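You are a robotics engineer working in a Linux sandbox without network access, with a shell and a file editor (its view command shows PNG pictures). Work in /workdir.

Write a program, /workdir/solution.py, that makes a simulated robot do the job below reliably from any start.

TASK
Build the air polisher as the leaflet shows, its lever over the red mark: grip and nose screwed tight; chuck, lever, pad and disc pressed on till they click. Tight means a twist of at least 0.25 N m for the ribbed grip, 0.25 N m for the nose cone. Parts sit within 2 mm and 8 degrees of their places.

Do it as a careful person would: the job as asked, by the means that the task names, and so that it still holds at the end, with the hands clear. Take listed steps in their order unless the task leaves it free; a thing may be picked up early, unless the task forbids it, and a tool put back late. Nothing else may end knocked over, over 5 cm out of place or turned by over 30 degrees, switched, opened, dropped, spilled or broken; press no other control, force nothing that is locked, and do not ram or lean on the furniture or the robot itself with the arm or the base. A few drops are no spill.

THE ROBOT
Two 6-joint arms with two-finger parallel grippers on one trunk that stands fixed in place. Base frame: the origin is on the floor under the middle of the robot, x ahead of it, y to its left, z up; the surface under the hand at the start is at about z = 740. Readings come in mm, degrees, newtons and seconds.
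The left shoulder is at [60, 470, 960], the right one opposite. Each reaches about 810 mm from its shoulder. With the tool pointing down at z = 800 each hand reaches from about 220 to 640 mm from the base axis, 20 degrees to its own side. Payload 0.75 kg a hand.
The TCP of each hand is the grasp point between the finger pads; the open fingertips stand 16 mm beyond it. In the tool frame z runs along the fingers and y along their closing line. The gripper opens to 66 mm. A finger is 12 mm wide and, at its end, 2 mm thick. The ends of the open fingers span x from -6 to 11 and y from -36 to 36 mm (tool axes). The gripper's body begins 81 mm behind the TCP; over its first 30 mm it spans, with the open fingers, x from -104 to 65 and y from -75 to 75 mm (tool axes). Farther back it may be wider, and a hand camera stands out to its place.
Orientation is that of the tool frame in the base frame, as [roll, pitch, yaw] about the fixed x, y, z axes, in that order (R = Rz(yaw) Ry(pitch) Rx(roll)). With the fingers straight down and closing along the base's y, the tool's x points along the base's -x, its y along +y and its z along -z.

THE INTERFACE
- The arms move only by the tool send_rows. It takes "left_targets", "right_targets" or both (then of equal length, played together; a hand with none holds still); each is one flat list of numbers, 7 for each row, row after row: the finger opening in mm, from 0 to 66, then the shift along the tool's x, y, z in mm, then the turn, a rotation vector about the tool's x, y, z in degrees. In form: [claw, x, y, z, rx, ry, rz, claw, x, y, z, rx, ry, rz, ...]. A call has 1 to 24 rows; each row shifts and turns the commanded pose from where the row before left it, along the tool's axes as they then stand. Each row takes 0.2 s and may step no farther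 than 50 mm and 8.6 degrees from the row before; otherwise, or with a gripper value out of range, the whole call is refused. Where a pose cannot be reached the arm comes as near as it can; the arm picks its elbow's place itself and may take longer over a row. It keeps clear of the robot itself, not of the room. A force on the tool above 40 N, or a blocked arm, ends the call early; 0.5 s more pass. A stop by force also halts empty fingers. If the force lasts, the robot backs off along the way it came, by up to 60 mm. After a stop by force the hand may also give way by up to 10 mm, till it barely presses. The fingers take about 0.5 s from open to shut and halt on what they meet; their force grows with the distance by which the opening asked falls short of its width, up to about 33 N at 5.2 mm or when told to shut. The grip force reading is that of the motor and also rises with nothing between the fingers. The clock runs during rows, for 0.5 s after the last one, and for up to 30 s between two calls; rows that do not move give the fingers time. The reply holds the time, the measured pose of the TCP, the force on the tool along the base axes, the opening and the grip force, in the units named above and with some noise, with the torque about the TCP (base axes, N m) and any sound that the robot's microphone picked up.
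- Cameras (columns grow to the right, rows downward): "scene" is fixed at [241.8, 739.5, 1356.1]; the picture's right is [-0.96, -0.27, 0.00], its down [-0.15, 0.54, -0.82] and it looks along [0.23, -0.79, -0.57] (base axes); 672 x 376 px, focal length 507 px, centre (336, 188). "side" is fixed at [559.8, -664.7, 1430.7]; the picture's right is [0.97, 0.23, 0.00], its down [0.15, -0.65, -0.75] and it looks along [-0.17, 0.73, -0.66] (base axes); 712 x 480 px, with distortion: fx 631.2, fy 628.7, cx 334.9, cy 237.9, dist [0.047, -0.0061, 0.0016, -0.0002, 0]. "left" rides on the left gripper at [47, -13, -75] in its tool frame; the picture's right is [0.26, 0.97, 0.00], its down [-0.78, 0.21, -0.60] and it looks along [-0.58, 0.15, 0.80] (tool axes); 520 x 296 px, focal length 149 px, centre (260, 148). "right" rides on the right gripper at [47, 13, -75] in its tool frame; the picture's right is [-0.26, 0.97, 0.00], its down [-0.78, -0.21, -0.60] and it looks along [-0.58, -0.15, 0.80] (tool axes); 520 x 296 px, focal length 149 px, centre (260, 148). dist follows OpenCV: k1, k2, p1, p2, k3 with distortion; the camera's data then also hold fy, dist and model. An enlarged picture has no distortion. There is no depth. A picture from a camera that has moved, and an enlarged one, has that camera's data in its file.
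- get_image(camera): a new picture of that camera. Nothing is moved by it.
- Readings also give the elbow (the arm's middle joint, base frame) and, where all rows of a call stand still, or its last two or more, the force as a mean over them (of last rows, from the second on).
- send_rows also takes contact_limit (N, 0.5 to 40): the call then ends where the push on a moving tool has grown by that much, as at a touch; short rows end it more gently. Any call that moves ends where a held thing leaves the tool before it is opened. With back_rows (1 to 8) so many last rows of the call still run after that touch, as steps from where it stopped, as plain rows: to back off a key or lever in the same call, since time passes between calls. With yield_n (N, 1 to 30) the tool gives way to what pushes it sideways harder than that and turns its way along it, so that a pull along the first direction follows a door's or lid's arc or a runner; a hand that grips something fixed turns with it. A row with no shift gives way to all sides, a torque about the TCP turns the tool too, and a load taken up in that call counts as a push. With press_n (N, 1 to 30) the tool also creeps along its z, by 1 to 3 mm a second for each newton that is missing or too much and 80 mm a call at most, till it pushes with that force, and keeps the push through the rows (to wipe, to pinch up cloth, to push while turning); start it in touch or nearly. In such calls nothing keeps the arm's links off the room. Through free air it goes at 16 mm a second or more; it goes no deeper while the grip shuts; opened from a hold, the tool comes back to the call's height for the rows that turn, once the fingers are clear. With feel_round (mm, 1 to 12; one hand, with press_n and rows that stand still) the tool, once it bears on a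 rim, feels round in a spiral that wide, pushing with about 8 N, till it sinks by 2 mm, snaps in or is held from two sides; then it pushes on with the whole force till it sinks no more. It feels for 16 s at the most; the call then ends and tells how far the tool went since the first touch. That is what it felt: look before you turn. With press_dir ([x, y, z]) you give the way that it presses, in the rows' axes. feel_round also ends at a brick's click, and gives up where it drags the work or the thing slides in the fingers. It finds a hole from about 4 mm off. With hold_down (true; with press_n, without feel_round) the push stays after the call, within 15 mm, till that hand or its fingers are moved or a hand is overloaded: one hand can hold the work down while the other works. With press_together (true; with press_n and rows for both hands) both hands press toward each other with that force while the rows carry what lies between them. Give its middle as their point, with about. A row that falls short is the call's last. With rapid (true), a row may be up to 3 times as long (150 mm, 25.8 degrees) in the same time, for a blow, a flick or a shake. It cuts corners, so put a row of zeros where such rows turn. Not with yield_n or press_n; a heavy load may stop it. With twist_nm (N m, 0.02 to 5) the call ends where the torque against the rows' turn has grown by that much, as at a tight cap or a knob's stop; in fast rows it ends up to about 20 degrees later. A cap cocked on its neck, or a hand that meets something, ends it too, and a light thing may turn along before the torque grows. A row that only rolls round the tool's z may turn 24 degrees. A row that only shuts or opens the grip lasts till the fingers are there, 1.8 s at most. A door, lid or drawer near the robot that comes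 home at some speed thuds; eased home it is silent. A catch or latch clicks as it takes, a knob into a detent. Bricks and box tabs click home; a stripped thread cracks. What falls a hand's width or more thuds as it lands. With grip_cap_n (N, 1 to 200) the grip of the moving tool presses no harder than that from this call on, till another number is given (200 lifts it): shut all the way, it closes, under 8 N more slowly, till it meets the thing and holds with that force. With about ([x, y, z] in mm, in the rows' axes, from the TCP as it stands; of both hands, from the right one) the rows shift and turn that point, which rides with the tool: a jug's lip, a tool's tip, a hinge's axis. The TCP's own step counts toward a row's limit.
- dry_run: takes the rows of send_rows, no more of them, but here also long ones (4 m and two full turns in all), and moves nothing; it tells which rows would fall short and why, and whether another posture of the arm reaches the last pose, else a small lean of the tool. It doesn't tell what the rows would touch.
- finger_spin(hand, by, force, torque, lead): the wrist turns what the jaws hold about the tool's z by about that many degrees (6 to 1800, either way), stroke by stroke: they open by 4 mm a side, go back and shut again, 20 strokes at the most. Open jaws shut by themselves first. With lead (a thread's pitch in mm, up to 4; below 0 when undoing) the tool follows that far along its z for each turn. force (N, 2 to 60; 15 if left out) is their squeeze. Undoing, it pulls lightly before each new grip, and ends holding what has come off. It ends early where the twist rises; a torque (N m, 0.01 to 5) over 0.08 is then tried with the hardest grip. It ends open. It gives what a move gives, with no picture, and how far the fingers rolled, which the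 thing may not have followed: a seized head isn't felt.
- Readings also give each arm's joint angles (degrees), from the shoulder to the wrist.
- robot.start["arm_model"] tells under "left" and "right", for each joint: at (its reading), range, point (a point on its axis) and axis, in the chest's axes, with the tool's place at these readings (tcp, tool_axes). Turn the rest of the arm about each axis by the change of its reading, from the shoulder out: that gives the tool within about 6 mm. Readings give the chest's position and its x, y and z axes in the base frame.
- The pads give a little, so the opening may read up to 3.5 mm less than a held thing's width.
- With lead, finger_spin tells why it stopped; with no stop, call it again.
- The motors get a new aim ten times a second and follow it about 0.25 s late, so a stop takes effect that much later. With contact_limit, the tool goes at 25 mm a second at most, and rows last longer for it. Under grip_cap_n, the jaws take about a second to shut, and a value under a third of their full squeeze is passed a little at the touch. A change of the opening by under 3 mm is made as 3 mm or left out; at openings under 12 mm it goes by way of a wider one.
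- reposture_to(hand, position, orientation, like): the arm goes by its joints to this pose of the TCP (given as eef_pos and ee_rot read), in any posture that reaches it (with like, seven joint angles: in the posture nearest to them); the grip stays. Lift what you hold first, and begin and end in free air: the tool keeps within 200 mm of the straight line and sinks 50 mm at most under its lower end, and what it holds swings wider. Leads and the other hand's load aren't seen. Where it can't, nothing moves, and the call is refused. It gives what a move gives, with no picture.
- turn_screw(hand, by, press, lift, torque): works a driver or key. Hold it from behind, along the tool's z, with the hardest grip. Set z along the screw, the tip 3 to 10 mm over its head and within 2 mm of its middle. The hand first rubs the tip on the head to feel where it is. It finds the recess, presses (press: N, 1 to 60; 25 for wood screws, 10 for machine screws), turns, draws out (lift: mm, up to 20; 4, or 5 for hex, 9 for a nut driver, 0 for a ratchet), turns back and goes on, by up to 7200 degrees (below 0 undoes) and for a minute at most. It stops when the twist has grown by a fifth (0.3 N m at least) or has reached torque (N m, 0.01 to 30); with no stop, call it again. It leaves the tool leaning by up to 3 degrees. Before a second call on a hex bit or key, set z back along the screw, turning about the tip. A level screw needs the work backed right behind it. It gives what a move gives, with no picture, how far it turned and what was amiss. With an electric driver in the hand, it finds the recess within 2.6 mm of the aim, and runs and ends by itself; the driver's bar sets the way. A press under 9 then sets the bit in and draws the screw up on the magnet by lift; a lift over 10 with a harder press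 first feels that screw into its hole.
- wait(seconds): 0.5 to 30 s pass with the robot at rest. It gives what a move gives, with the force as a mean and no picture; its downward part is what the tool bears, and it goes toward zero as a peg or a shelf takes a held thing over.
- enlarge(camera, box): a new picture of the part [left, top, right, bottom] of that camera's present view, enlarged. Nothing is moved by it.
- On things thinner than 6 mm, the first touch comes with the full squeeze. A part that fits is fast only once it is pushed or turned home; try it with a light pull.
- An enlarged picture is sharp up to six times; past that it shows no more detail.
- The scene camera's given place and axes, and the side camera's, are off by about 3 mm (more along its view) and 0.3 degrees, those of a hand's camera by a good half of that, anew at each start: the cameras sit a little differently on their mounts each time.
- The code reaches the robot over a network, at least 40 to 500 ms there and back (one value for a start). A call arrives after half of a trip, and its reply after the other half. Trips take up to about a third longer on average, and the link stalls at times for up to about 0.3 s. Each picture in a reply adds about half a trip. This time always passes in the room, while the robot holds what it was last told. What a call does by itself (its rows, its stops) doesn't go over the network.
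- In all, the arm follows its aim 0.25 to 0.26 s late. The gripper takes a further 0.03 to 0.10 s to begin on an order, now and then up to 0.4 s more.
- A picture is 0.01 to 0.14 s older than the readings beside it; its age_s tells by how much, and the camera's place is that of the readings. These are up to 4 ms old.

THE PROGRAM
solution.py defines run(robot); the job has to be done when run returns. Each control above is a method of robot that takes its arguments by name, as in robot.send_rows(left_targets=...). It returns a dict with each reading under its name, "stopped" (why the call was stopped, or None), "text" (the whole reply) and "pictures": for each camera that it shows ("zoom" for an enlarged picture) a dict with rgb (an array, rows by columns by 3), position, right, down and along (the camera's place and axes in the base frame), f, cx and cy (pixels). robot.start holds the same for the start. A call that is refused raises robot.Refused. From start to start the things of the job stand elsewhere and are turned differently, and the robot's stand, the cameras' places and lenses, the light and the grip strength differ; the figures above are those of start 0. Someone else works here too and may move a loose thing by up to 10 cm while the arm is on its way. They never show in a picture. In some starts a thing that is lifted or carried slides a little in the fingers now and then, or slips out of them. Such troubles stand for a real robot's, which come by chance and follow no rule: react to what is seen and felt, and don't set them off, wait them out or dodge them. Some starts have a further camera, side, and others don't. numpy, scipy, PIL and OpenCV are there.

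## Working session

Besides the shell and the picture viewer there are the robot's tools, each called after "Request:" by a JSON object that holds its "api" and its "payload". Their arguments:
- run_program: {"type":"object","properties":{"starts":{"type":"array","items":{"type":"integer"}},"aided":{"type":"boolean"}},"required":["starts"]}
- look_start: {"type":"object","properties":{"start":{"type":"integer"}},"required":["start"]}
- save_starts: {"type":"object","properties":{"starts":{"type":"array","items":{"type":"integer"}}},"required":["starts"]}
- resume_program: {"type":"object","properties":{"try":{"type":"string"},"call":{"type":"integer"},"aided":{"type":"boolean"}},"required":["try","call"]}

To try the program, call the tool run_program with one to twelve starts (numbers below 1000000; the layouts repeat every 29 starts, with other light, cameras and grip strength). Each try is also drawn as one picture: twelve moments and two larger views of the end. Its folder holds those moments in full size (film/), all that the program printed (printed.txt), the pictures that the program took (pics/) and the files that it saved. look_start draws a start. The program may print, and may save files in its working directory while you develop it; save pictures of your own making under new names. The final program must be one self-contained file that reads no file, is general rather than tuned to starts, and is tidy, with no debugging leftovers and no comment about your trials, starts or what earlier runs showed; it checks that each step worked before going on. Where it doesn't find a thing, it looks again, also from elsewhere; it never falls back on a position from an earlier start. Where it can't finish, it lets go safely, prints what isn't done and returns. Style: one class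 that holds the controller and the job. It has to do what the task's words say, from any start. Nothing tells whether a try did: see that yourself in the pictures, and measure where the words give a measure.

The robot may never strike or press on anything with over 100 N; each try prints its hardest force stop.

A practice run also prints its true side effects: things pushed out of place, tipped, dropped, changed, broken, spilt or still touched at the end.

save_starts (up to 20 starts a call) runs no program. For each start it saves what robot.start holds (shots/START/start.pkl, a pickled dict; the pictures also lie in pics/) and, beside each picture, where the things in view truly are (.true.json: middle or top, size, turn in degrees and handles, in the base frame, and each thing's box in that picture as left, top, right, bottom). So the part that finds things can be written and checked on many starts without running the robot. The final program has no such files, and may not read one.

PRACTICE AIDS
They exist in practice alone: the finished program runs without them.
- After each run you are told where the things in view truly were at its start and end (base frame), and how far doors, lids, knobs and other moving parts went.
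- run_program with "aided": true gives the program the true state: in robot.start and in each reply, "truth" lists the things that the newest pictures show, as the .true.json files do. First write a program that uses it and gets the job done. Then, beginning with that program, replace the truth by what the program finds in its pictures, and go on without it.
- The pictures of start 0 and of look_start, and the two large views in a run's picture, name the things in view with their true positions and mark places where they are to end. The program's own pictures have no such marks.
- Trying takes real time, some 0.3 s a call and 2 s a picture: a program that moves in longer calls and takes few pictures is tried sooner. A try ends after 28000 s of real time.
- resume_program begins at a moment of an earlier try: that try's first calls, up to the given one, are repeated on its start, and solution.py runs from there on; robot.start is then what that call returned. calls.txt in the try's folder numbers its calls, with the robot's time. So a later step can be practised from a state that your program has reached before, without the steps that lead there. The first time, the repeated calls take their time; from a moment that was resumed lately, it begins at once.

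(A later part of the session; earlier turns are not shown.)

```bash
cd /workdir && sed -n 421,800p src/g_robot.py
```

```text
                commands = (lag + shifts @ lead.T)[:, None] + rough
                outcomes = np.clip(moved, commands - high, commands - low)
                misses = (outcomes @ slope.T - gap * (row + 1) / count) @ weights
                misses[..., 2] *= 1 + 0.7 * (misses[..., 2] < 0)
                best = np.argmin((misses ** 2).sum(axis=2).mean(axis=1) + 0.002 * ((shifts - last) ** 2).sum(axis=1))
                shift = shifts[best]
            moved = outcomes[best]
            aims.append(shifted(arm.aim, shift))
        self.send(arm, aims, **options)
        if free:
            self.learn_lags(arm, before, np.sign(arm.angles - before))

    def settle(self, arm, point, goal, tolerance, depth=1.0, tries=8, free=True):
        """Steers till a point of the tool is near its goal, sideways and in depth. Gives the gap that is left."""
        for attempt in range(tries + 1):
            gap = goal - carry(world(arm.tool), point)
            side = np.linalg.norm(gap - gap[2] * self.slant(arm, point))
            good = side < tolerance * (1 + attempt / 8) and abs(gap[2]) < depth * (1 + attempt / 16)
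            if free and attempt >= 2 and np.linalg.norm(gap) > 9:
                raise Trouble(f"something holds the {arm.hand} hand back")
            if good or attempt == tries:
                return np.linalg.norm(gap)
            self.steer(arm, point, goal + 5 * self.slant(arm, point) * (gap[2] > depth and attempt < tries - 2), free=free)

    def lower(self, arm, point, goal, near=0.7):
        """Steers a point of the tool down to a goal in short stages. Gives up where something bears it."""
        owed = 0.0
        while owed < 6:
            height = carry(world(arm.tool), point)[2] - goal[2]
            if height < near:
                return True
            wanted = min(height + 0.5, 9 - owed)
            self.steer(arm, point, goal + UP * (height - wanted), free=False)
            made = height - carry(world(arm.tool), point)[2] + goal[2]
            owed = max(0.0, owed * (0.4 if made > 1.5 else 1) + wanted - made)
        return False

    def grip(self, arm, claw, squeeze=None):
        arm.claw = claw
        self.send(arm, [arm.aim], grip_cap_n=squeeze or 200)

    def rest(self, arm):
        """Sets the command so that no joint pushes or creeps."""
        self.forget_turn(arm)
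        self.send(arm, ramp(arm.aim, self.aim_at(arm, arm.angles, 0), 5.0))

    def other(self, arm):
        return self.arms["left" if arm.hand == "right" else "right"]

    def bearing(self, arm, point):
        return np.arctan2(*(point - arm.shoulder)[1::-1])

    def posture(self, arm, place):
        """The joint readings for a pose, with the wrist bent its usual way; None where it is out of reach."""
        wrist = carry(place, WRIST) - arm.shoulder
        if np.linalg.norm(wrist) > REACH + 0.5:
            return None
        angles, miss = self.angles_for(arm, place, np.array([-np.arctan2(wrist[1], wrist[0]), 25 * DEG, 95 * DEG, 0, 40 * DEG, 0]))
        if wrap(angles[4]) < 0:
            angles, miss = self.angles_for(arm, place, angles * (1, 1, 1, 1, -1, 1) + (0, 0, 0, np.pi, 0, np.pi))
        angles[3:] = wrap(angles[3:])
        low, high = arm.chain.limits.T
        return angles if miss < 0.5 and angles[4] > 5 * DEG and (low + 3 * DEG < angles).all() and (angles < high - 3 * DEG).all() else None

    def strain(self, arm, place):
        """How awkward a pose is for an arm; infinite where it is out of reach."""
        angles = self.posture(arm, place)
        if angles is None:
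            return np.inf
        limits = np.exp(1 - np.abs(angles - arm.chain.limits.T).min() / (4 * DEG))
        return (np.exp((np.linalg.norm(carry(place, WRIST) - arm.shoulder) - 585) / 10) + (0.25 / np.sin(angles[4])) ** 2
                + (angles[3] / (60 * DEG)) ** 2 + (angles[5] / (90 * DEG)) ** 2 + 4 * limits)

    def ceiling(self, start, end, radius):
        """The height of the tallest thing that stands near the way between two poses."""
        held = [arm.held for arm in self.arms.values()]
        return max([TABLE + 40] + [top_of(thing) for thing in self.known() if not among(thing, held)
                                   and distance_to(middle(thing)[:2], start[:2, 3], end[:2, 3]) < radius])

    def underside(self, arm, place):
        """The lowest height of a hand and its load at a pose."""
        load = [] if arm.held is None else [carry(arm.held.local, arm.held.form.skin)]
        return carry(place, np.concatenate([hand_points(arm.width), *load]))[:, 2].min()

    def raised(self, arm, place, height):
        """A pose lifted till hand and load are over a height, and drawn in as far as the arm's reach asks."""
        place = shifted(place, UP * max(0, height - self.underside(arm, place)))
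        wrist = carry(place, WRIST) - arm.shoulder
        beyond = np.hypot(*wrist[:2]) - np.sqrt(max(REACH ** 2 - wrist[2] ** 2, 0))
        return shifted(place, -max(0, beyond) * unit(wrist * (1, 1, 0)))

    def sweep(self, arm, target, height):
        """Moves to a far pose joint by joint, with hand and load over a height."""
        first, last = arm.angles, self.posture(arm, target)
        if last is None:
            raise Trouble(f"a place is out of the {arm.hand} arm's reach")
        span = max(np.linalg.norm(target[:3, 3] - world(arm.tool)[:3, 3]) / 30, np.abs(last - first).max() / (6 * DEG))
        poses = [arm.base.local @ forward(arm.chain, first + share * (last - first) + arm.offsets)[0] @ arm.play
                 for share in eased(int(1.5 * span) + 2)]
        self.trace(arm, [self.raised(arm, place, height) for place in poses])

    def travel(self, arm, target, height=0.0):
        """Moves to a pose over everything that stands on the table, and over a given height."""
        start = world(arm.tool)
        height = max(height, self.ceiling(start, target, 130) + 18)
        if self.underside(arm, start) < height - 3:
            self.glide(arm, self.raised(arm, start, height))
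        self.sweep(arm, self.raised(arm, target, height), height - 4)
        if self.underside(arm, target) < height:
            self.glide(arm, self.raised(arm, target, 0))

    def stand_by(self, arm, target):
        arm.claw = OPEN
        if (abs(twist_between(world(arm.tool), target)) > [10] * 3 + [6 * DEG] * 3).any():
            self.travel(arm, target)

    def park(self, arm):
        self.stand_by(arm, pose((300, arm.side * 210, 980), leaning(-arm.side * 10 * DEG, 25 * DEG)))

    def watch(self, arm, point, back=135, swerve=0.0):
        """Sets a free hand where its camera sees a point."""
        azimuth = self.bearing(arm, point) + swerve
        target = self.raised(arm, pose(point - back * heading(azimuth) + UP * 75, leaning(azimuth, 28 * DEG)), TABLE + 118)
        self.stand_by(arm, self.raised(arm, target, self.ceiling(target, target, 110) + 12))

    def watch_beside(self, arm, point, back, azimuth):
        """The same, well off the azimuth from which the other hand works."""
        apart = arm.side * (azimuth - self.bearing(arm, point))
        self.watch(arm, point, back, -arm.side * np.clip(85 * DEG - apart, 0, 35 * DEG))

    def draw_back(self, arm):
        """Opens the jaws a little, takes them up and back from what was between them, and opens them wide."""
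        self.grip(arm, min(OPEN, max(arm.claw, arm.width + 16 * (arm.claw == 0))))
        self.glide(arm, self.raised(arm, shifted(world(arm.tool), UP * 28 - 22 * heading(azimuth_of(world(arm.tool)))), 0), pace=8)
        self.grip(arm, OPEN)

    # ------------------------------------------------------------ finding a part that has strayed

    def suspects(self, arm, part, spot):
        """Poses in which a part may be lying near a spot, by the edges that nothing else accounts for."""
        view, found = self.look(arm, spot, 260), []
        self.refit([view], self.known(), arm.tool, spread(4, 1), 0.3)
        blank_out(view, self.known(), [each for each in self.covers(view) if not each.name.endswith("board")], spot[2])
        for rest in resting_poses(part.form, STEPS[part.name].flat, part.kind in EVEN):
            for merit, guess in scan(view, part, [part], spot, 125, AROUND, 3, rest):
                centre = carry(guess, middle_of(part.form))
                ray = centre - world(view.camera)[:3, 3]
                found.append((merit, shifted(guess, ray / ray[2] * (self.floor_at(centre) - spot[2]))))
        return [guess for _, guess in sorted(found, key=lambda pair: -pair[0])[:4]]

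    def inspect(self, arm, part, guesses):
        """Fits a lost part to close views of both hands, from guesses that lie near each other."""
        centres = [carry(guess, middle_of(part.form)) for guess in guesses]
        views = self.both_look(arm, np.mean(centres, axis=0), 45 + size_of(part.form) + np.ptp(centres, axis=0).max())
        for view in views:
            blank_out(view, self.known(), self.hands_in(view), TABLE)
        part.local = guesses[0]
        outcome = self.pick_guess(views, part, guesses, level_spread(part, 4, (9, 9, 7)), seek=True)
        if outcome.score >= SEEN and STEPS[part.name].keyed and not STEPS[part.name].flat:
            spins = [part.local @ pose(yaw=angle) for angle in AROUND[::3]]
            outcome = self.pick_guess(views, part, spins, spread(1.5, (3, 3, 10)))
        return outcome

    def seek(self, part):
        """Finds a part that has been moved or has fallen: from several sides, then farther out."""
        last, centre = world(part), middle(part) * (1, 1, 0) + UP * (TABLE + 8)
        falls = [shifted(last, -UP * drop) for drop in np.arange(0, skin_of(part)[:, 2].min() - TABLE + 5, 8)]
        spots = [centre] * 3 + [centre + 150 * heading(angle) for angle in AROUND[::10]]
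        self.hand_over(part, None, LEVEL)
        for index, (spot, swerve) in enumerate(zip(spots, cycle((0, 30 * DEG, -30 * DEG)))):
            arm = self.arms["left" if spot[1] > 0 else "right"]
            self.watch(self.other(arm), spot + UP * 100, 220)
            self.watch(arm, spot + UP * 100, 100, swerve)
            groups = [[guess] for eye in (arm, self.other(arm)) for guess in self.suspects(eye, part, spot)]
            before, outcomes = self.memory(), []
            for guesses in groups + [falls[::-1][k:k + 5] for k in range(0, len(falls) * (index < 3), 5)]:
                outcomes.append(self.inspect(arm, part, guesses))
                self.recall(before)
            outcomes = [outcome for outcome in outcomes if outcome.mean > SEEN and outcome.count > 60]
            if outcomes:
                self.adopt(outcomes)
                part.lost = False
                return self.park(self.other(arm))
        part.local = last
        raise Trouble(f"the {part.name} is not to be seen")

    def follow_board(self, arm, part):
        """Makes sure of the board that a missing part should stand on. Tells whether the part has moved with it."""
        board = lineage(part)[-1]
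        if board.kind != "board":
            return False
        self.watch(arm, world(board)[:3, 3] + UP * 130, 110)
        view = self.look(arm, world(board)[:3, 3], 320)
        if self.refit([view], self.standing_on(board, part), board, spread((5, 5, 0), (0, 0, 3)), 0.3) < SEEN:
            self.locate(view, board, world(board)[:3, 3], 120)
        return self.see_part(arm, part, 130)

    # ------------------------------------------------------------ taking a part

    def seat_of(self, plan):
        return world(self.things[plan.base]) @ plan.seat

    def upright(self, hold, grasp):
        """How a held part is to be turned when it is put in."""
        seat = self.seat_of(hold)
        if not hold.keyed:
            return pose(yaw=self.bearing(hold.arm, seat[:3, 3]) - azimuth_of(grasp))
        return pose(yaw=yaw_of(seat) + np.pi * (hold.name.startswith("vane") and grasp[0, 2] < 0))

    def seat_strain(self, hold):
        return self.strain(hold.arm, shifted(self.upright(hold, hold.grasp), self.seat_of(hold)[:3, 3]) @ hold.grasp)

    def off_floor(self, holds, place):
        """Those holds that come from above at a part's pose, each made so shallow that the fingertips spare the floor."""
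        for hold in holds:
            axes, point = place[:3, :3] @ hold.grasp[:3, :3], carry(place, hold.held_at)
            if axes[2, 2] > -0.63 or abs(axes[2, 1]) > 0.55:
                continue
            floor = self.floor_at(point)
            tips = point[2] + ((CORNERS - hold.spot) @ axes[2]).min() - abs(axes[2, 1]) * hold.opening / 2
            spot = hold.spot - axes[2] * (1, 0, 1) * max(0, floor + np.clip(point[2] - floor - 3.2, -0.7, 1.5) - tips)
            turned = np.hypot(*(axes[:2, 1] - heading(self.bearing(hold.arm, point) + np.pi / 2)[:2]))
            cost = hold.cost + 3 * (hold.arm.side * point[1] < -40) + (axes[2, 1] / 0.15) ** 2 + turned ** 2 / 2
            if spot[2] < 14.6 and abs(spot[0] - 3.2) < 4:
                yield hold_of(hold, hold.grasp[:3, :3], cost=cost + max(0, spot[2] - 12.5), spot=spot)

    def meeting(self, hold, grasp):
        """How the other hand can take a part from a spare hold, with the place where they meet; None if it cannot."""
        giver, taker = hold.arm, self.other(hold.arm)
        hand = carry(grasp, np.unique(np.concatenate([hand_points(hold.width), hand_points(hold.opening)]), axis=0))
        hand = hand[np.linalg.norm(hand[:, :2], axis=1) < 170]
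        places = [pose((330, giver.side * y, 1030), yaw=yaw * DEG) for y, yaw in product((-30, 50), range(0, 360, 15))]
        places = [(place, self.strain(giver, place @ grasp)) for place in places]
        takes = [take for take in usual_holds(STEPS[hold.name], taker) if take.room == ROOMS[0] and take.grasp[2, 2] > -0.87]
        takes = [(take, cost + np.exp(2 - gap / 2)) for take in takes
                 if (shut := hand_gap(carry(inverse(take.grasp), hand), take.width)) > 1 and (cost := self.seat_strain(take)) < 20
                 and (gap := min(shut, clearance(take.grasp, take.opening, hand))) > 1]
        pairs = [SimpleNamespace(**{**vars(take), "place": place, "cost": take.cost + first + second + (turned / 0.7) ** 2})
                 for (place, first), (take, second) in product(places, takes)
                 if abs(turned := wrap(azimuth_of(place @ take.grasp) - self.bearing(taker, place[:3, 3]))) < 70 * DEG]
        return cheapest(pairs, lambda pair: self.strain(taker, pair.place @ pair.grasp))

    def choose_hold(self, plan):
        """The arm and the hold that suit both ends of a part's way best; else one from which to pass it on."""
        part = self.things[plan.name]
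        place, centre, mounted = world(part), middle(part), among(part, self.stack())
        points = np.concatenate([skin_of(thing) for thing in self.known(part)])
        points = points[(np.linalg.norm(points[:, :2] - centre[:2], axis=1) < 200) & (points[:, 2] > self.floor_at(centre) + 2)]
        points = np.vstack([points[:0] if mounted else points, centre - UP * 100])

        def risk(hold):
            cost = self.strain(hold.arm, place @ hold.grasp)
            gap = clearance(place @ hold.grasp, hold.opening, points) if cost < np.inf else 0
            return cost + np.exp(2 - gap / 2) if gap > -2 else np.inf

        holds = [hold for arm in self.arms.values() for hold in self.off_floor(usual_holds(plan, arm), place)]
        best = cheapest(holds, lambda hold: cost + 2 * self.seat_strain(hold) if (cost := risk(hold)) < np.inf else cost)
        if best is None or best.cost > 40:
            holds = [hold for arm in self.arms.values() for hold in self.off_floor(spare_holds(plan, arm, place[2, :3]), place)
                     if hand_gap(carry(inverse(hold.grasp), part.form.skin), hold.width + 6) > 1]
            ranked = sorted(((hold.cost + risk(hold), index) for index, hold in enumerate(holds)))
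            for cost, index in ranked[:30]:
                if cost < (best.cost - 20 if best else np.inf) and self.meeting(holds[index], holds[index].grasp):
                    return holds[index]
        if best is None:
            raise Trouble(f"the {plan.name} is out of reach")
        return best

    def see_part(self, arm, part, span):
        """Looks at a part that stands by itself, with what is around it."""
        view = self.look(arm, middle(part), span)
        if part.parent is not None:
            self.fit(view, self.standing_on(lineage(part)[-1], part))
        return self.refit([view], [part], part, level_spread(part, (4, 4, 0.5), (1, 1, 5)), 0.3) >= SEEN

    def reach_for(self, plan):
        """Brings an open hand over a part, and follows the part if it has been moved."""
        part = self.things[plan.name]
        for _ in range(4):
            if part.lost:
                self.seek(part)
            hold, known = self.choose_hold(plan), world(part)
            arm, other = hold.arm, self.other(hold.arm)
            if hold.passing or other.side * known[1, 3] > 40 or np.linalg.norm((world(other.tool) - known)[:2, 3]) < 120:
                self.park(other)
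            arm.claw = OPEN
            self.travel(arm, self.raised(arm, known @ hold.grasp, top_of(part) + 24))
            if not among(part, self.stack()):
                self.loosen(lineage(part)[-1], level_spread(lineage(part)[-1], (1, 1, 0), (0, 0, 0.5)))
            self.loosen(part, level_spread(part, (1.5, 1.5, 0), (0.3, 0.3, 2)))
            part.lost = not (self.see_part(arm, part, 150) or self.follow_board(arm, part))
            if not part.lost and np.linalg.norm((world(arm.tool) - world(part) @ hold.grasp)[:2, 3]) < 20:
                return hold
        raise Trouble(f"the {plan.name} is not where it was seen")

    def grips(self, hold):
        soft = hold.squeeze and hold.width > 20
        return max(0.7, hold.width - (10 if soft else 5)) < hold.arm.width < hold.width + 2

    def close_on(self, hold):
        """Takes a part in the jaws."""
        arm, part = hold.arm, self.things[hold.name]
        arm.claw, narrow = hold.opening, hold.room < ROOMS[0]
        self.glide(arm, self.raised(arm, shifted(world(part) @ hold.grasp, UP * (9 + 12 * narrow)), 0))
        if not self.see_part(arm, part, 40 + size_of(part.form) * 0.8):
            raise Trouble(f"the {hold.name} is not where it was seen")
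        if narrow:
            self.settle(arm, hold.spot, carry(world(part), hold.held_at) + UP * 14, 1.0, 2.0)
        self.settle(arm, hold.spot, carry(world(part), hold.held_at) + UP * 3, 1.0, 2.0)
        if self.settle(arm, hold.spot, carry(world(part), hold.held_at), 0.5, 0.9, tries=4 if hold.passing else 8) > 4:
            raise Trouble(f"the jaws do not get round the {hold.name}")
        self.grip(arm, 0.0, hold.squeeze)
        if not self.grips(hold):
            raise Trouble(f"the {hold.name} is not in the jaws")

    def take_up(self, hold):
        """Makes the part in the jaws ride with the hand."""
        arm, part = hold.arm, self.things[hold.name]
        if hold.squeeze and not hold.passing:
            part.local = part.local @ pose(yaw=azimuth_of(inverse(world(part)) @ world(arm.tool)))
            part.form = squashed(part.form, (arm.width + 0.5) / hold.width)
        local = inverse(world(arm.tool)) @ world(part)
        axes = turn(np.cross(local[:3, :3] @ np.rint(hold.grasp[:3, 1]), (0, 1, 0)) * hold.flat) @ local[:3, :3]
        part.parent, part.local = arm.tool, pose(carry(local, hold.held_at) * (1, 0, 1) - axes @ hold.held_at, axes)
        arm.held, arm.hold = part, hold
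        self.doubt(part, self.slide(arm, (1, 0.3, 1), (1, 2.5, 1)))

    def slide(self, arm, shift, angle):
        """A covariance of the held part's pose, along the tool's axes and about the pads."""
        return spread(shift, angle, inverse(arm.held.local) @ pose(arm.hold.spot))

    def see_held(self, arm, views):
        """Fits the held part, which may have slid in the jaws."""
        self.loosen(arm.held, self.slide(arm, (0.2, 0.05, 0.2), (0.15, 0.5, 0.15)))
        if self.refit(views, [arm.held], arm.held, self.slide(arm, (5, 0.3, 5), (1, 8, 1)), 0.42) < SEEN:
            raise Trouble(f"the {arm.held.name} is not to be seen in the jaws")

    def fetch(self, plan):
        hold = self.reach_for(plan)
        arm, mounted = hold.arm, among(self.things[plan.name], self.stack())
        self.close_on(hold)
        self.take_up(hold)
        if not mounted:
            self.steer(arm, hold.spot, carry(world(arm.tool), hold.spot) + UP * 18, free=False)
        return arm

    def pass_on(self, giver):
        """Sets a part upright in the air, for the other hand to take it as it should be held."""
        part, taker = giver.held, self.other(giver)
        self.park(taker)
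        self.see_held(giver, [self.look(giver, middle(part), 40 + size_of(part.form))])
        hold, local = self.meeting(giver.hold, inverse(part.local)), part.local
        if hold is None:
            self.put_down(giver)
            raise Trouble(f"the {part.name} cannot be passed on")
        self.travel(giver, hold.place @ inverse(local))
        self.travel(taker, self.raised(taker, world(part) @ hold.grasp, top_of(part) + 24), top_of(part) + 24)
        self.loosen(part, self.slide(giver, (1, 0.2, 1), (0.5, 3, 0.5)))
        self.loosen(taker.tool, spread(3, 0.7))
        self.see_held(giver, self.both_look(giver, middle(part), 50 + size_of(part.form)))
        if np.linalg.norm(carry(local, hold.held_at) - carry(part.local, hold.held_at)) > 5:
            raise Trouble(f"the {part.name} has slid in the jaws")
        self.close_on(hold)
        self.rest(giver)
        self.take_up(hold)
        giver.held = None
        self.grip(giver, giver.hold.opening)
        self.glide(giver, world(giver.tool) @ pose((0, 0, -90)), pace=10)
        self.park(giver)
        return taker

    def put_down(self, arm):
        """Lays the held part on a free spot of the table."""
        part, points = arm.held, np.concatenate([skin_of(thing)[:, :2] for thing in self.known(arm.held)])
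        spots = [np.array([x, arm.side * y, TABLE + 100]) for x, y in product(range(260, 520, 20), range(60, 360, 20))]
        spot = max(spots, key=lambda spot: min(60, np.linalg.norm(points - spot[:2], axis=1).min()) - abs(spot[0] - 400) / 20)
        above = pose(spot, leaning(self.bearing(arm, spot), 25 * DEG))
        down = above[:3, 3] + UP * (self.floor_at(spot) + 1.5 - self.underside(arm, above))
        self.travel(arm, pose(down + UP * 10, above[:3, :3]))
        self.lower(arm, np.zeros(3), down)
```

```bash
cd /workdir && sed -n 801,1160p src/g_robot.py
```

```text
        self.rest(arm)
        self.hand_over(part, None, LEVEL)
        arm.held, part.form, part.lost = None, SHAPES[part.kind], True
        self.draw_back(arm)

    # ------------------------------------------------------------ putting a part in

    def observe(self, arm, point, span=60):
        """Looks with both hands at the assembly and at the part that one of them holds."""
        views = self.both_look(arm, point, span)
        if 0 < max([self.refit([view], self.stack(), view.camera.parent, spread(4, 1), 0.3) for view in views]) < SEEN:
            raise Trouble("the assembly is not to be seen")
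        if arm.held is not None:
            self.see_held(arm, views)
        return views

    def unsettle(self):
        """Allows for the play of the parts after they have been touched."""
        plays = {"pin": (0.8, 0.8, 0), "tail": (0.15, 0.15, 0.8), "rotor": (0.6, 0.6, 0.8)}
        for thing in self.stack(self.things["fixture"]):
            self.loosen(thing, spread((0.1, 0.1, 0.05), plays.get(thing.kind, (0.15, 0.15, 0.4))))

    def point_of(self, mate):
        return carry(world(self.things[mate[1]]), mate[2])

    def height_over(self, arm, mate):
        return carry(world(arm.held), mate[0]) - self.point_of(mate)

    def is_in(self, arm, mate):
        gap = self.height_over(arm, mate)
        return gap[2] < -1.6 and np.hypot(*gap[:2]) < 2.5 - 0.05 * gap[2]

    def approach(self, arm, plan):
        """Brings the held part upright over its first mate, from over the assembly or from beside it."""
        mate, part = plan.mates[0], arm.held
        clear = max(map(top_of, self.stack())) - self.point_of(mate)[2] if plan.aside is None else 0.0
        aside = self.seat_of(plan)[:3, :3] @ (plan.aside or AXIS)

        def over(shift):
            upright = self.upright(arm.hold, inverse(part.local))
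            return shifted(upright, self.point_of(mate) + shift - carry(upright, mate[0])) @ inverse(part.local)

        self.watch_beside(self.other(arm), self.point_of(mate) + UP * clear / 3, 135, azimuth_of(over(0)))
        self.travel(arm, over(UP * (clear + 22) + aside))
        self.unsettle()
        self.loosen(part, self.slide(arm, (1.5, 0.2, 1.5), (0.5, 3, 0.5)))
        self.observe(arm, self.point_of(mate) + UP * (clear / 2 + 15), 125 + clear / 2)
        for _ in range(3):
            self.glide(arm, over(UP * (clear + 7)), pace=6)
            self.observe(arm, self.point_of(mate) + UP * (clear + 6), 70)
            if np.linalg.norm(twist_between(world(arm.tool), over(0))[3:]) < 1.3 * DEG:
                break

    def enter(self, arm, mate):
        """Aligns the held part over a mate and dips it in; where it lands on the rim, lifts it and tries again."""
        def own():
            return carry(arm.held.local, mate[0])

        if self.height_over(arm, mate)[2] > 12:
            self.lower(arm, own(), self.point_of(mate) + UP * 5, near=2.5)
            self.observe(arm, self.point_of(mate) + UP * 4, 60)
        for attempt in range(12):
            slant = self.slant(arm, own())
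            hole = self.point_of(mate) + heading(2.4 * attempt) * 0.25 * np.sqrt(attempt)
            self.settle(arm, own(), hole + 2.6 * slant, 0.35, 1.2)
            owed = 0.0
            while owed < 4 and not self.is_in(arm, mate):
                self.steer(arm, own(), hole - 3.2 * slant, pace=1.3, free=False)
                owed += 1 if self.height_over(arm, mate)[2] > 0.9 else 2
            if self.is_in(arm, mate):
                self.unsettle()
                self.observe(arm, self.point_of(mate), 60)
                if self.is_in(arm, mate):
                    return
            self.settle(arm, own(), hole + 5 * slant, 3, 2.0, free=False)
            self.unsettle()
            self.observe(arm, self.point_of(mate) + UP * 3, 55)
        raise Trouble(f"the {arm.held.name} does not go onto the {mate[1]}")

    def insert(self, arm, plan):
        if not self.is_in(arm, plan.mates[0]):
            self.approach(arm, plan)
        for mate in plan.mates:
            if not self.is_in(arm, mate):
                self.enter(arm, mate)
        origin = arm.held.local[:3, 3]
        self.lower(arm, origin, self.seat_of(plan)[:3, 3] + UP * plan.let_go)

    def release(self, arm, plan):
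        """Opens the jaws, draws back, and tells whether the part has come to rest in its place."""
        part, seat = arm.held, self.seat_of(plan)
        self.rest(arm)
        left = world(part) @ pose(yaw=np.pi * (part.kind == "vane" and world(part)[:3, 0] @ seat[:3, 0] < 0))
        arm.held, part.form, part.lost = None, SHAPES[part.kind], True
        self.hand_over(part, None, LEVEL, left)
        self.draw_back(arm)
        if np.linalg.norm((left - seat)[:2, 3]) > 8:
            return False
        fallen = pose((*left[:2, 3], seat[2, 3]), yaw=yaw_of(left))
        self.unsettle()
        self.hand_over(part, self.things[plan.base], spread(0.1, 0.1), seat if part.kind == "vane" else fallen)
        part.lost = False
        views = self.both_look(arm, carry(fallen, (0, 0, part.form.skin[:, 2].max() - 10)), 80)
        for view in views:
            self.fit(view, self.stack(part))
        if part.kind == "vane" and self.is_sunk(plan, *views):
            return True
        guesses = [between(fallen, left, share) for share in np.linspace(0, 1, int(max(0, left[2, 3] - seat[2, 3]) / 3) + 1)]
        if self.pick_guess(views, part, guesses, spread((0.6, 0.6, 1.0), (0.8, 0.8, 1.5)), seek=True).score < SEEN:
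            part.lost = True
            self.hand_over(part, None, LEVEL, left)
        return not part.lost and self.is_seated(plan)

    def is_sunk(self, plan, front, side):
        """Whether a vane's red shows in its slot, and not over it."""
        def red(view, x, y, z):
            return colour_at(view, carry(self.seat_of(plan), (x, y, z))) @ (1, -1, 0)

        inside = max(red(front, x, y, 39) for x in (-2, 0, 2) for y in (-0.7, 0.7)) - red(front, 2, 6, 40)
        over = max(red(side, x, 0, 44.5) for x in (-2, 0, 2)) - red(side, 2, 6, 40)
        return inside > 0.07 and over < inside / 2

    def is_seated(self, plan):
        off = inverse(self.seat_of(plan)) @ world(self.things[plan.name])
        proud = 2.0 if plan.pressed and not self.clicked else 0.0
        return (np.hypot(*off[:2, 3]) < plan.within and -1.9 < off[2, 3] < 1.9 + proud and tilt_of(off) < 6 * DEG
                and (not plan.keyed or abs(yaw_of(off)) < 6 * DEG))

    # ------------------------------------------------------------ pressing

    def press(self, arm, point, limit):
        """Pushes straight down with a point of the tool, harder and harder, till something clicks."""
        start, pull = world(arm.tool), np.zeros(3)
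        for force in [*range(6, 25, 6), 28, 31, 34]:
            gap = carry(start, point) - carry(world(arm.tool), point)
            if self.clicked or force > limit or gap[2] > 7 or np.linalg.norm(self.reply[arm.hand + "_wrist_force"]) > 36:
                break
            pull = pull + gap * (0.7, 0.7, 0)
            bend = self.slope(arm, point).T @ UP * -force / STIFFNESS
            angles = self.angles_for(arm, shifted(start, pull - UP * gap[2]))[0]
            self.send(arm, ramp(arm.aim, self.aim_at(arm, angles + bend, np.clip(bend / (0.1 * DEG), -1, 1)), 4.0))
        self.rest(arm)

    def press_on_top(self, arm, plan):
        """Sets the fingertips on a part that stands in its place, and pushes it home."""
        part, (point, claw) = self.things[plan.name], plan.pressed
        axes = leaning(azimuth_of(world(arm.tool)), np.pi - tilt_of(world(arm.tool)))
        self.travel(arm, pose(carry(world(part), point) + UP * 14 - axes @ HEEL, axes))
        self.grip(arm, claw)
        self.observe(arm, carry(world(part), point), 80)
        top = carry(world(part), point)
        self.settle(arm, HEEL, top + 4 * self.slant(arm, HEEL), 0.6, 2.0)
        self.lower(arm, HEEL, top)
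        self.press(arm, HEEL, 40)
        self.draw_back(arm)

    def snap(self, arm, plan):
        """Presses the held part home: in the jaws as far as their friction allows, then from above."""
        part = arm.held
        self.press(arm, part.local[:3, 3], 0 if plan.squeeze else 18)
        seated = self.release(arm, plan)
        for _ in range(3):
            if seated and not self.clicked:
                self.press_on_top(arm, plan)
                self.loosen(part, spread((0.5, 0.5, 1.0), 1.0))
                self.unsettle()
                self.observe(arm, carry(world(part), plan.pressed[0]), 80)
                seated = self.is_seated(plan)
        return self.clicked

    # ------------------------------------------------------------ turning

    def swing(self, arm, centre, angle):
        """Turns the tool about an upright axis."""
        start, count = shifted(world(arm.tool), -centre), int(abs(angle) / (4 * DEG)) + 1
        self.trace(arm, [pose(centre, yaw=angle * (k + 1) / count) @ start for k in range(count)], free=False)

    def stroke_of(self, arm, plan, lean):
        """The azimuths between which the jaws can well be swung round a part in its seat."""
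        centre = carry(self.seat_of(plan), plan.held_at)
        ends = []
        for way in (1, -1):
            azimuth = self.bearing(arm, centre)
            for _ in range(10):
                axes = leaning(azimuth + way * 5 * DEG, lean)
                if self.strain(arm, pose(centre - axes @ plan.spot, axes)) > 3:
                    break
                azimuth += way * 5 * DEG
            ends.append(azimuth)
        return ends

    def wind(self, arm, plan, azimuth, lean, lift, pace, **options):
        """Swings the jaws round a part to an azimuth, lift mm higher than they would hold it in its seat."""
        start, centre = azimuth_of(world(arm.tool)), carry(self.seat_of(plan), plan.held_at + UP * lift)
        turns = [leaning(each, lean) for each in np.linspace(start, azimuth, int(abs(azimuth - start) / pace) + 2)[1:]]
        self.trace(arm, [pose(centre - axes @ plan.spot, axes) for axes in turns], **options)
        return start - azimuth_of(world(arm.tool))

    def twist_on(self, arm, plan):
        """The torque in N m that the hand reads about the axis of the assembly."""
        lever = (world(arm.tool)[:3, 3] - self.seat_of(plan)[:3, 3]) / 1000
        return self.reply[arm.hand + "_moment"][2] + np.cross(lever, self.reply[arm.hand + "_wrist_force"])[2]

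    def lift_of(self, plan):
        return (inverse(self.seat_of(plan)) @ world(self.things[plan.name]))[2, 3]

    def see_lift(self, arm, plan):
        """Looks how high a part stands that is being screwed on; it may have dropped onto its thread."""
        part = self.things[plan.name]
        self.unsettle()
        views = self.both_look(arm, carry(world(part), plan.held_at - UP * 10), 110)
        guesses = [shifted(world(part), -UP * drop) for drop in np.arange(0, max(self.lift_of(plan) - 2, 1), 3)]
        for view in views:
            self.fit(view, self.stack(part if len(guesses) > 1 else None))
        if len(guesses) > 1 and self.pick_guess(views, part, guesses, spread((0.4, 0.4, 1.2), 0.6), seek=True).score < SEEN:
            raise Trouble(f"the {plan.name} is not to be seen")
        return self.lift_of(plan)

    def screw(self, arm, plan):
        """Screws the held part down, stroke by stroke, till the twist has twice grown well past what is asked."""
        part, lean = arm.held, np.pi - tilt_of(world(arm.tool))
        first, last = self.stroke_of(arm, plan, lean)
        self.watch_beside(self.other(arm), carry(self.seat_of(plan), plan.held_at), 175, last)
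        lift, twists, stalls = self.lift_of(plan), [], 0
        for stroke in range(int(2400 * DEG / max(first - last, 20 * DEG))):
            azimuth, tight = azimuth_of(world(arm.tool)), False
            while azimuth > last and not tight:
                azimuth = max(last, azimuth - max(8 * DEG, (lift - 0.6) * np.pi / PITCH))
                turned = self.wind(arm, plan, azimuth, lean, lift - 1, 5 * DEG, free=False)
                twists.append(self.twist_on(arm, plan))
                tight = twists[-1] > np.median(twists[:6]) + TWIST
                lift = max(0.0, lift - PITCH * turned / (2 * np.pi))
            stalls = stalls + 1 if tight else 0
            self.rest(arm)
            self.grip(arm, OPEN)
            arm.held = None
            self.hand_over(part, self.things[plan.base], spread((0.3, 0.3, 0.6), 0.4), shifted(self.seat_of(plan), UP * lift))
            if stalls < 2:
                self.wind(arm, plan, (first + last) / 2 + 20 * DEG if stalls else first, lean, lift, 7 * DEG)
            if stalls or stroke % 3 == 0 or lift > 5.5:
                lift = self.see_lift(arm, plan)
            if stalls == 2:
                self.draw_back(arm)
                return self.is_seated(plan)
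            self.settle(arm, plan.spot, carry(self.seat_of(plan), plan.held_at + UP * lift), 1.5, 1.5, tries=4)
            self.grip(arm, 0.0)
            if not self.grips(arm.hold):
                raise Trouble(f"the {plan.name} is not in the jaws")
        raise Trouble(f"the {plan.name} does not get tight")

    def see_rotor(self, arm):
        """Finds how the rotor is turned, from its slots; it is taken to be within an eighth of a turn of what is known."""
        rotor = self.things["rotor"]
        self.unsettle()
        views = self.both_look(arm, carry(world(rotor), (0, 0, 44)), 60)
        for view in views:
            self.fit(view, [thing for thing in self.stack() if not among(rotor, lineage(thing))])
        centre, yaw = self.seat_of(STEPS["rotor"])[:3, 3], yaw_of(world(rotor))
        guesses = [pose(centre, yaw=yaw + angle * DEG) for angle in range(-40, 41, 10)]
        if self.pick_guess(views, rotor, guesses, spread(0.3, (0.7, 0.7, 5))).score < SEEN:
            raise Trouble("the rotor is not to be seen")

    def turn_rotor(self, plan):
        """Turns the rotor by its shaft, with a light grip, till a vane's slot is on the lever's side."""
        rotor, tail, arm = self.things["rotor"], self.things["tail"], self.arms["right"]
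        by_shaft = step("rotor", 8, PAD, (0, 0, 76), "tail", (0, 0, 39), [], squeeze=10)
        if len(self.standing_on(rotor)) == 1:
            for each in self.arms.values():
                self.watch(each, carry(world(rotor), (0, 0, 55)), 110)
            self.see_rotor(arm)
            yaw = yaw_of(rotor.local)
            self.hand_over(rotor, tail, spread(0.2, (0.4, 0.4, 1)), world(rotor) @ pose(yaw=wrap(yaw, np.pi / 2) - yaw))
        for _ in range(7):
            angle, top = wrap(-yaw_of(rotor.local @ plan.seat)), carry(world(rotor), by_shaft.held_at)
            if abs(angle) < (4 if plan.name == "vane 4" else 10) * DEG:
                self.watch(arm, carry(world(rotor), (0, 0, 40)))
                return True
            angle /= np.ceil(abs(angle) / (55 * DEG))
            axes = leaning(self.bearing(arm, top) - angle / 2, 32 * DEG)
            hold = hold_of(by_shaft, world(rotor)[:3, :3].T @ axes, arm=arm)
            self.watch(self.other(arm), carry(world(rotor), (0, 0, 50)), 150)
            arm.claw = hold.opening
            if np.linalg.norm(carry(world(arm.tool), hold.spot) - top) > 10:
                self.travel(arm, shifted(world(rotor) @ hold.grasp, UP * 30))
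            self.close_on(hold)
            gripped = azimuth_of(world(arm.tool))
            self.swing(arm, top, angle)
            self.rest(arm)
            rotor.local = rotor.local @ pose(yaw=azimuth_of(world(arm.tool)) - gripped)
            self.grip(arm, hold.opening)
            self.see_rotor(arm)
        return False

    # ------------------------------------------------------------ the job

    def holder(self):
        return next((arm for arm in self.arms.values() if arm.held is not None), None)

    def mount(self, plan):
        """One go at a part, from wherever an earlier go has left it. Tells whether it is done."""
        arm = self.holder()
        if arm is not None and not self.grips(arm.hold) and self.release(arm, plan) and not (plan.screwed or plan.pressed):
            return True
        arm = self.holder() or self.fetch(plan)
        if arm.hold.passing:
            arm = self.pass_on(arm)
        self.insert(arm, plan)
        return (self.screw if plan.screwed else self.snap if plan.pressed else self.release)(arm, plan)

    def recover(self):
        """After a trouble: eases both arms, and takes empty hands off what they were at."""
        for arm in self.arms.values():
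            self.forget_lags(arm)
            self.rest(arm)
        for arm in self.arms.values():
            if arm.held is None and arm.claw < OPEN:
                self.draw_back(arm)

    def persist(self, name, action):
        """Tries a step till it has worked."""
        troubled, self.clicked = False, False
        for _ in range(8):
            try:
                if troubled:
                    self.recover()
                troubled = False
                if action():
                    return True
            except (Trouble, np.linalg.LinAlgError) as trouble:
                print(f"{name}: {trouble}; trying again")
                troubled = True
        return False

    def stages(self):
        yield "finding the parts", self.survey
        for name, plan in STEPS.items():
            if plan.base == "rotor":
                yield f"turning the slot for {name}", partial(self.turn_rotor, plan)
            yield name, partial(self.mount, plan)

    def withdraw(self):
        """Lays down what is still held and takes both hands clear."""
        if self.holder() is not None:
            self.put_down(self.holder())
        for arm in self.arms.values():
            self.park(arm)
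        return True

    def build(self):
        undone = [name for name, _ in dropwhile(lambda stage: self.persist(*stage), self.stages())]
        if not self.persist("taking the hands clear", self.withdraw):
            undone.append("taking the hands clear")
        print("Not done: " + ", ".join(undone) if undone else "The polisher is built.")


def run(robot):
    Polisher(robot).build()
```

```bash
cd /workdir && cat dev/lg.sh; grep -n "^==" runs/032_start4/log.txt; awk '/^== drop tail/,/^== drop lever/' runs/032_start4/log.txt | cut -c1-220 | head -70
```

```text
#!/bin/bash
# lg.sh RUN stage [pattern-to-drop]
awk -v s="== $2 at" 'index($0,s)==1{p=1;print;next} /^==/{p=0} p' /workdir/runs/$1/log.txt | sed "s/np.float64//g; s/  */ /g; s/\[ /[/g; s/ \]/]/g; s/\. / /g; s/\.\]/]/g; s/^ //; s/^steer //" | grep -vE "${3:-zzzz}" | cut -c1-${4:-130}
1:== survey at call 0, time 0, real 0
19:== drop tail at call 12
85:== drop lever at call 74
== drop tail at call 12
   hold right  cost 2.2 lean 25 az 40 world-lean 25 at [ 0.  0. 23.] spot [ 3.5  0.  12.5] room 20 2s
    travel #14 r [ 461. -187.  841.] off [ 0. -0. -0.] q [ 31.  26. 101.  24.  37. -61.]
      fit right board+8 #15R n=413 0.52 
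      refit tail #15R n=283 0.58  
      fit right board+8 #17R n=236 0.53 
      refit tail #17R n=444 0.54  
        steer #18 r [-1.6  2.3  7.6] -> [-1.7  1.4 -2.5] F [0.3, 0.7, 2.9]
        steer #19 r [-3.2  0.6 -7.5] -> [1.9 0.3 1.7] F [-2.5, -0.8, -1.2]
        steer #20 r [3.4 1.1 6.7] -> [0.3 1.5 2.1] F [4.0, 1.9, 0.3]
    settle 3 calls [0.27 1.45 2.06]
        steer #21 r [0.3 1.5 5.1] -> [-0.1  0.9  0.9] F [1.0, 0.7, 3.3]
        steer #22 r [-0.1  0.9  0.9] -> [-0.3  0.3 -0.2] F [-0.5, 0.9, 1.8]
    settle 2 calls [-0.28  0.35 -0.23]
    grip #23 r 0.0 47.4
        steer #24 r [  0.   0. -18.] -> [-0.5 -0.9 -3.6] F [-1.0, 0.7, -5.8]
    travel #27 r [ 462. -146.  903.] off [-0. -3. -3.] q [ 35.  24.  90.  16.  50. -49.]
    grip #28 r 59.4 59.4
    grip #29 r 0.0 0.0
    grip #31 r 16.0 16.1
    grip #33 r 66.0 66.0
  SEEK tail [ 457. -150.  873.]
    travel #34 l [338.  36. 923.] off [ 0. -0. -1.] q [59. 18. 97. -4. 40.  2.]
    travel #35 r [ 379. -213.  923.] off [-0.  0.  2.] q [ 41.   0. 122.  -4.  30.  -0.]
      refit left board+22 #36R n=666 0.59  
      refit left board+22 #37L n=718 0.50  
      guess tail #38R n=366 0.60 #39L n=360 0.40 0 [255] at [ 437. -163.  780.] tilt 33 yaw 31
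      guess tail #38R n=366 0.60 #39L n=358 0.41 0 [256, 191, 180, 186, 192, 192, 191, 189, 182, 178, 181, 182, 179, 178, 182, 182, 171, 175, 174, 184] at [ 438. -163.  780.] tilt 33 yaw 31
      guess tail #40R n=369 0.49 #41L n=364 0.31 0 [185] at [ 447. -154.  788.] tilt 32 yaw -133
      guess tail #40R n=389 0.61 #41L n=357 0.39 9 [188, 182, 186, 188, 186, 176, 182, 180, 187, 264, 196, 184, 191, 197, 199, 196, 197, 192, 185, 185] at [ 438. -162.  780.] tilt 33 yaw 31
      guess tail #42R n=382 0.49 #43L n=364 0.31 0 [185] at [ 449. -156.  788.] tilt 33 yaw -155
      guess tail #42R n=393 0.51 #43L n=359 0.34 11 [188, 193, 185, 188, 188, 187, 181, 185, 180, 189, 210, 211, 189, 185, 198, 201, 199, 199, 192, 187] at [ 438. -163.  780.] tilt 33 yaw 38
      guess tail #44R n=404 0.48 #45L n=360 0.31 0 [192] at [ 450. -153.  788.] tilt 33 yaw -150
      guess tail #44R n=388 0.60 #45L n=353 0.40 10 [189, 191, 187, 188, 188, 191, 180, 187, 184, 196, 261, 199, 187, 194, 199, 200, 202, 196, 193, 187] at [ 440. -160.  780.] tilt 33 yaw 32
      guess tail #46R n=383 0.48 #47L n=362 0.31 0 [186] at [ 446. -154.  787.] tilt 33 yaw -124
      guess tail #46R n=398 0.51 #47L n=351 0.36 9 [190, 188, 195, 189, 185, 184, 183, 189, 215, 216, 197, 191, 202, 202, 203, 198, 194, 192, 187, 192] at [ 438. -164.  780.] tilt 33 yaw 38
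      guess tail #48R n=371 0.49 #49L n=345 0.32 0 [185] at [ 443. -153.  787.] tilt 32 yaw -110
      guess tail #48R n=393 0.61 #49L n=341 0.40 8 [185, 189, 192, 187, 181, 185, 182, 188, 267, 194, 184, 198, 198, 200, 198, 197, 190, 188, 189, 190] at [ 436. -162.  780.] tilt 32 yaw 31
      guess tail #50R n=379 0.33 #51L n=353 0.06 0 [35] at [ 457. -145.  773.] tilt 40 yaw -116
      guess tail #50R n=349 0.37 #51L n=287 0.08 10 [39, 39, 35, 37, 36, 33, 24, 39, 51, 44, 57, 57, 55, 51, 47, 45, 41, 41, 41, 37] at [ 454. -156.  764.] tilt 40 yaw 72
      guess tail #52R n=280 0.26 #53L n=259 0.03 0 [0] at [ 448. -168.  788.] tilt 169 yaw 137
      guess tail #52R n=310 0.30 #53L n=304 0.04 5 [2, -9, -18, -19, -20, 13, -3, -16, -15, -5, -3, -4, 5, -1, -4, 5, 4, 8, -3, 5] at [ 438. -165.  787.] tilt 166 yaw -146
      guess tail #54R n=311 0.31 #55L n=275 0.04 1 [14, 21, -71, -73, -68] at [ 444. -158.  772.] tilt 10 yaw 31
      guess tail #54R n=312 0.31 #55L n=274 0.04 0 [19, -10, -11, -11, -11, -8, -7, -9, -11, -10, -12, -10, -11, -12, -13, -11, -11, -17, -14, -11] at [ 444. -158.  772.] tilt 10 yaw 31
      guess tail #56R n=269 0.03 #57L n=269 0.02 0 [-68, -69, -71, -73, -75] at [ 457. -150.  809.] tilt 2 yaw 31
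      guess tail #58R n=228 0.27 #59L n=206 0.02 2 [-63, -67, 0, 0] at [ 457. -149.  876.] tilt 29 yaw 31
      guess tail #58R n=234 0.28 #59L n=219 0.03 19 [-2, -9, -8, -3, -2, -1, -1, -8, -21, -24, -23, -22, -21, -15, -8, -5, -5, -1, 1, 3] at [ 456. -147.  876.] tilt 29 yaw 13
    travel #60 l [300. 210. 980.] off [0. 0. 0.] q [ 58.  -9. 120. -25.  57.  58.]
  FOUND [ 436.3 -162.5  779.8] tilt 32 66s
   hold right  cost 19.1 lean 20 az 30 world-lean 51 at [ 0.  0. 23.] spot [ 3.5  0.  12.5] room 20 2s
!! tail: a place is out of the right arm's reach; trying again
   hold right  cost 19.1 lean 20 az 30 world-lean 51 at [ 0.  0. 23.] spot [ 3.5  0.  12.5] room 20 2s
!! tail: a place is out of the right arm's reach; trying again
   hold right  cost 19.1 lean 20 az 30 world-lean 51 at [ 0.  0. 23.] spot [ 3.5  0.  12.5] room 20 2s
!! tail: a place is out of the right arm's reach; trying again
   hold right  cost 19.1 lean 20 az 30 world-lean 51 at [ 0.  0. 23.] spot [ 3.5  0.  12.5] room 20 2s
!! tail: a place is out of the right arm's reach; trying again
   hold right  cost 19.1 lean 20 az 30 world-lean 51 at [ 0.  0. 23.] spot [ 3.5  0.  12.5] room 20 2s
!! tail: a place is out of the right arm's reach; trying again
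   hold right  cost 19.1 lean 20 az 30 world-lean 51 at [ 0.  0. 23.] spot [ 3.5  0.  12.5] room 20 1s
!! tail: a place is out of the right arm's reach; trying again
   hold right  cost 19.1 lean 20 az 30 world-lean 51 at [ 0.  0. 23.] spot [ 3.5  0.  12.5] room 20 2s
!! tail: a place is out of the right arm's reach; trying again
   hold right  cost 19.1 lean 20 az 30 world-lean 51 at [ 0.  0. 23.] spot [ 3.5  0.  12.5] room 20 2s
!! tail: a place is out of the right arm's reach; trying again
!! RESULT tail False
== drop lever at call 74
```

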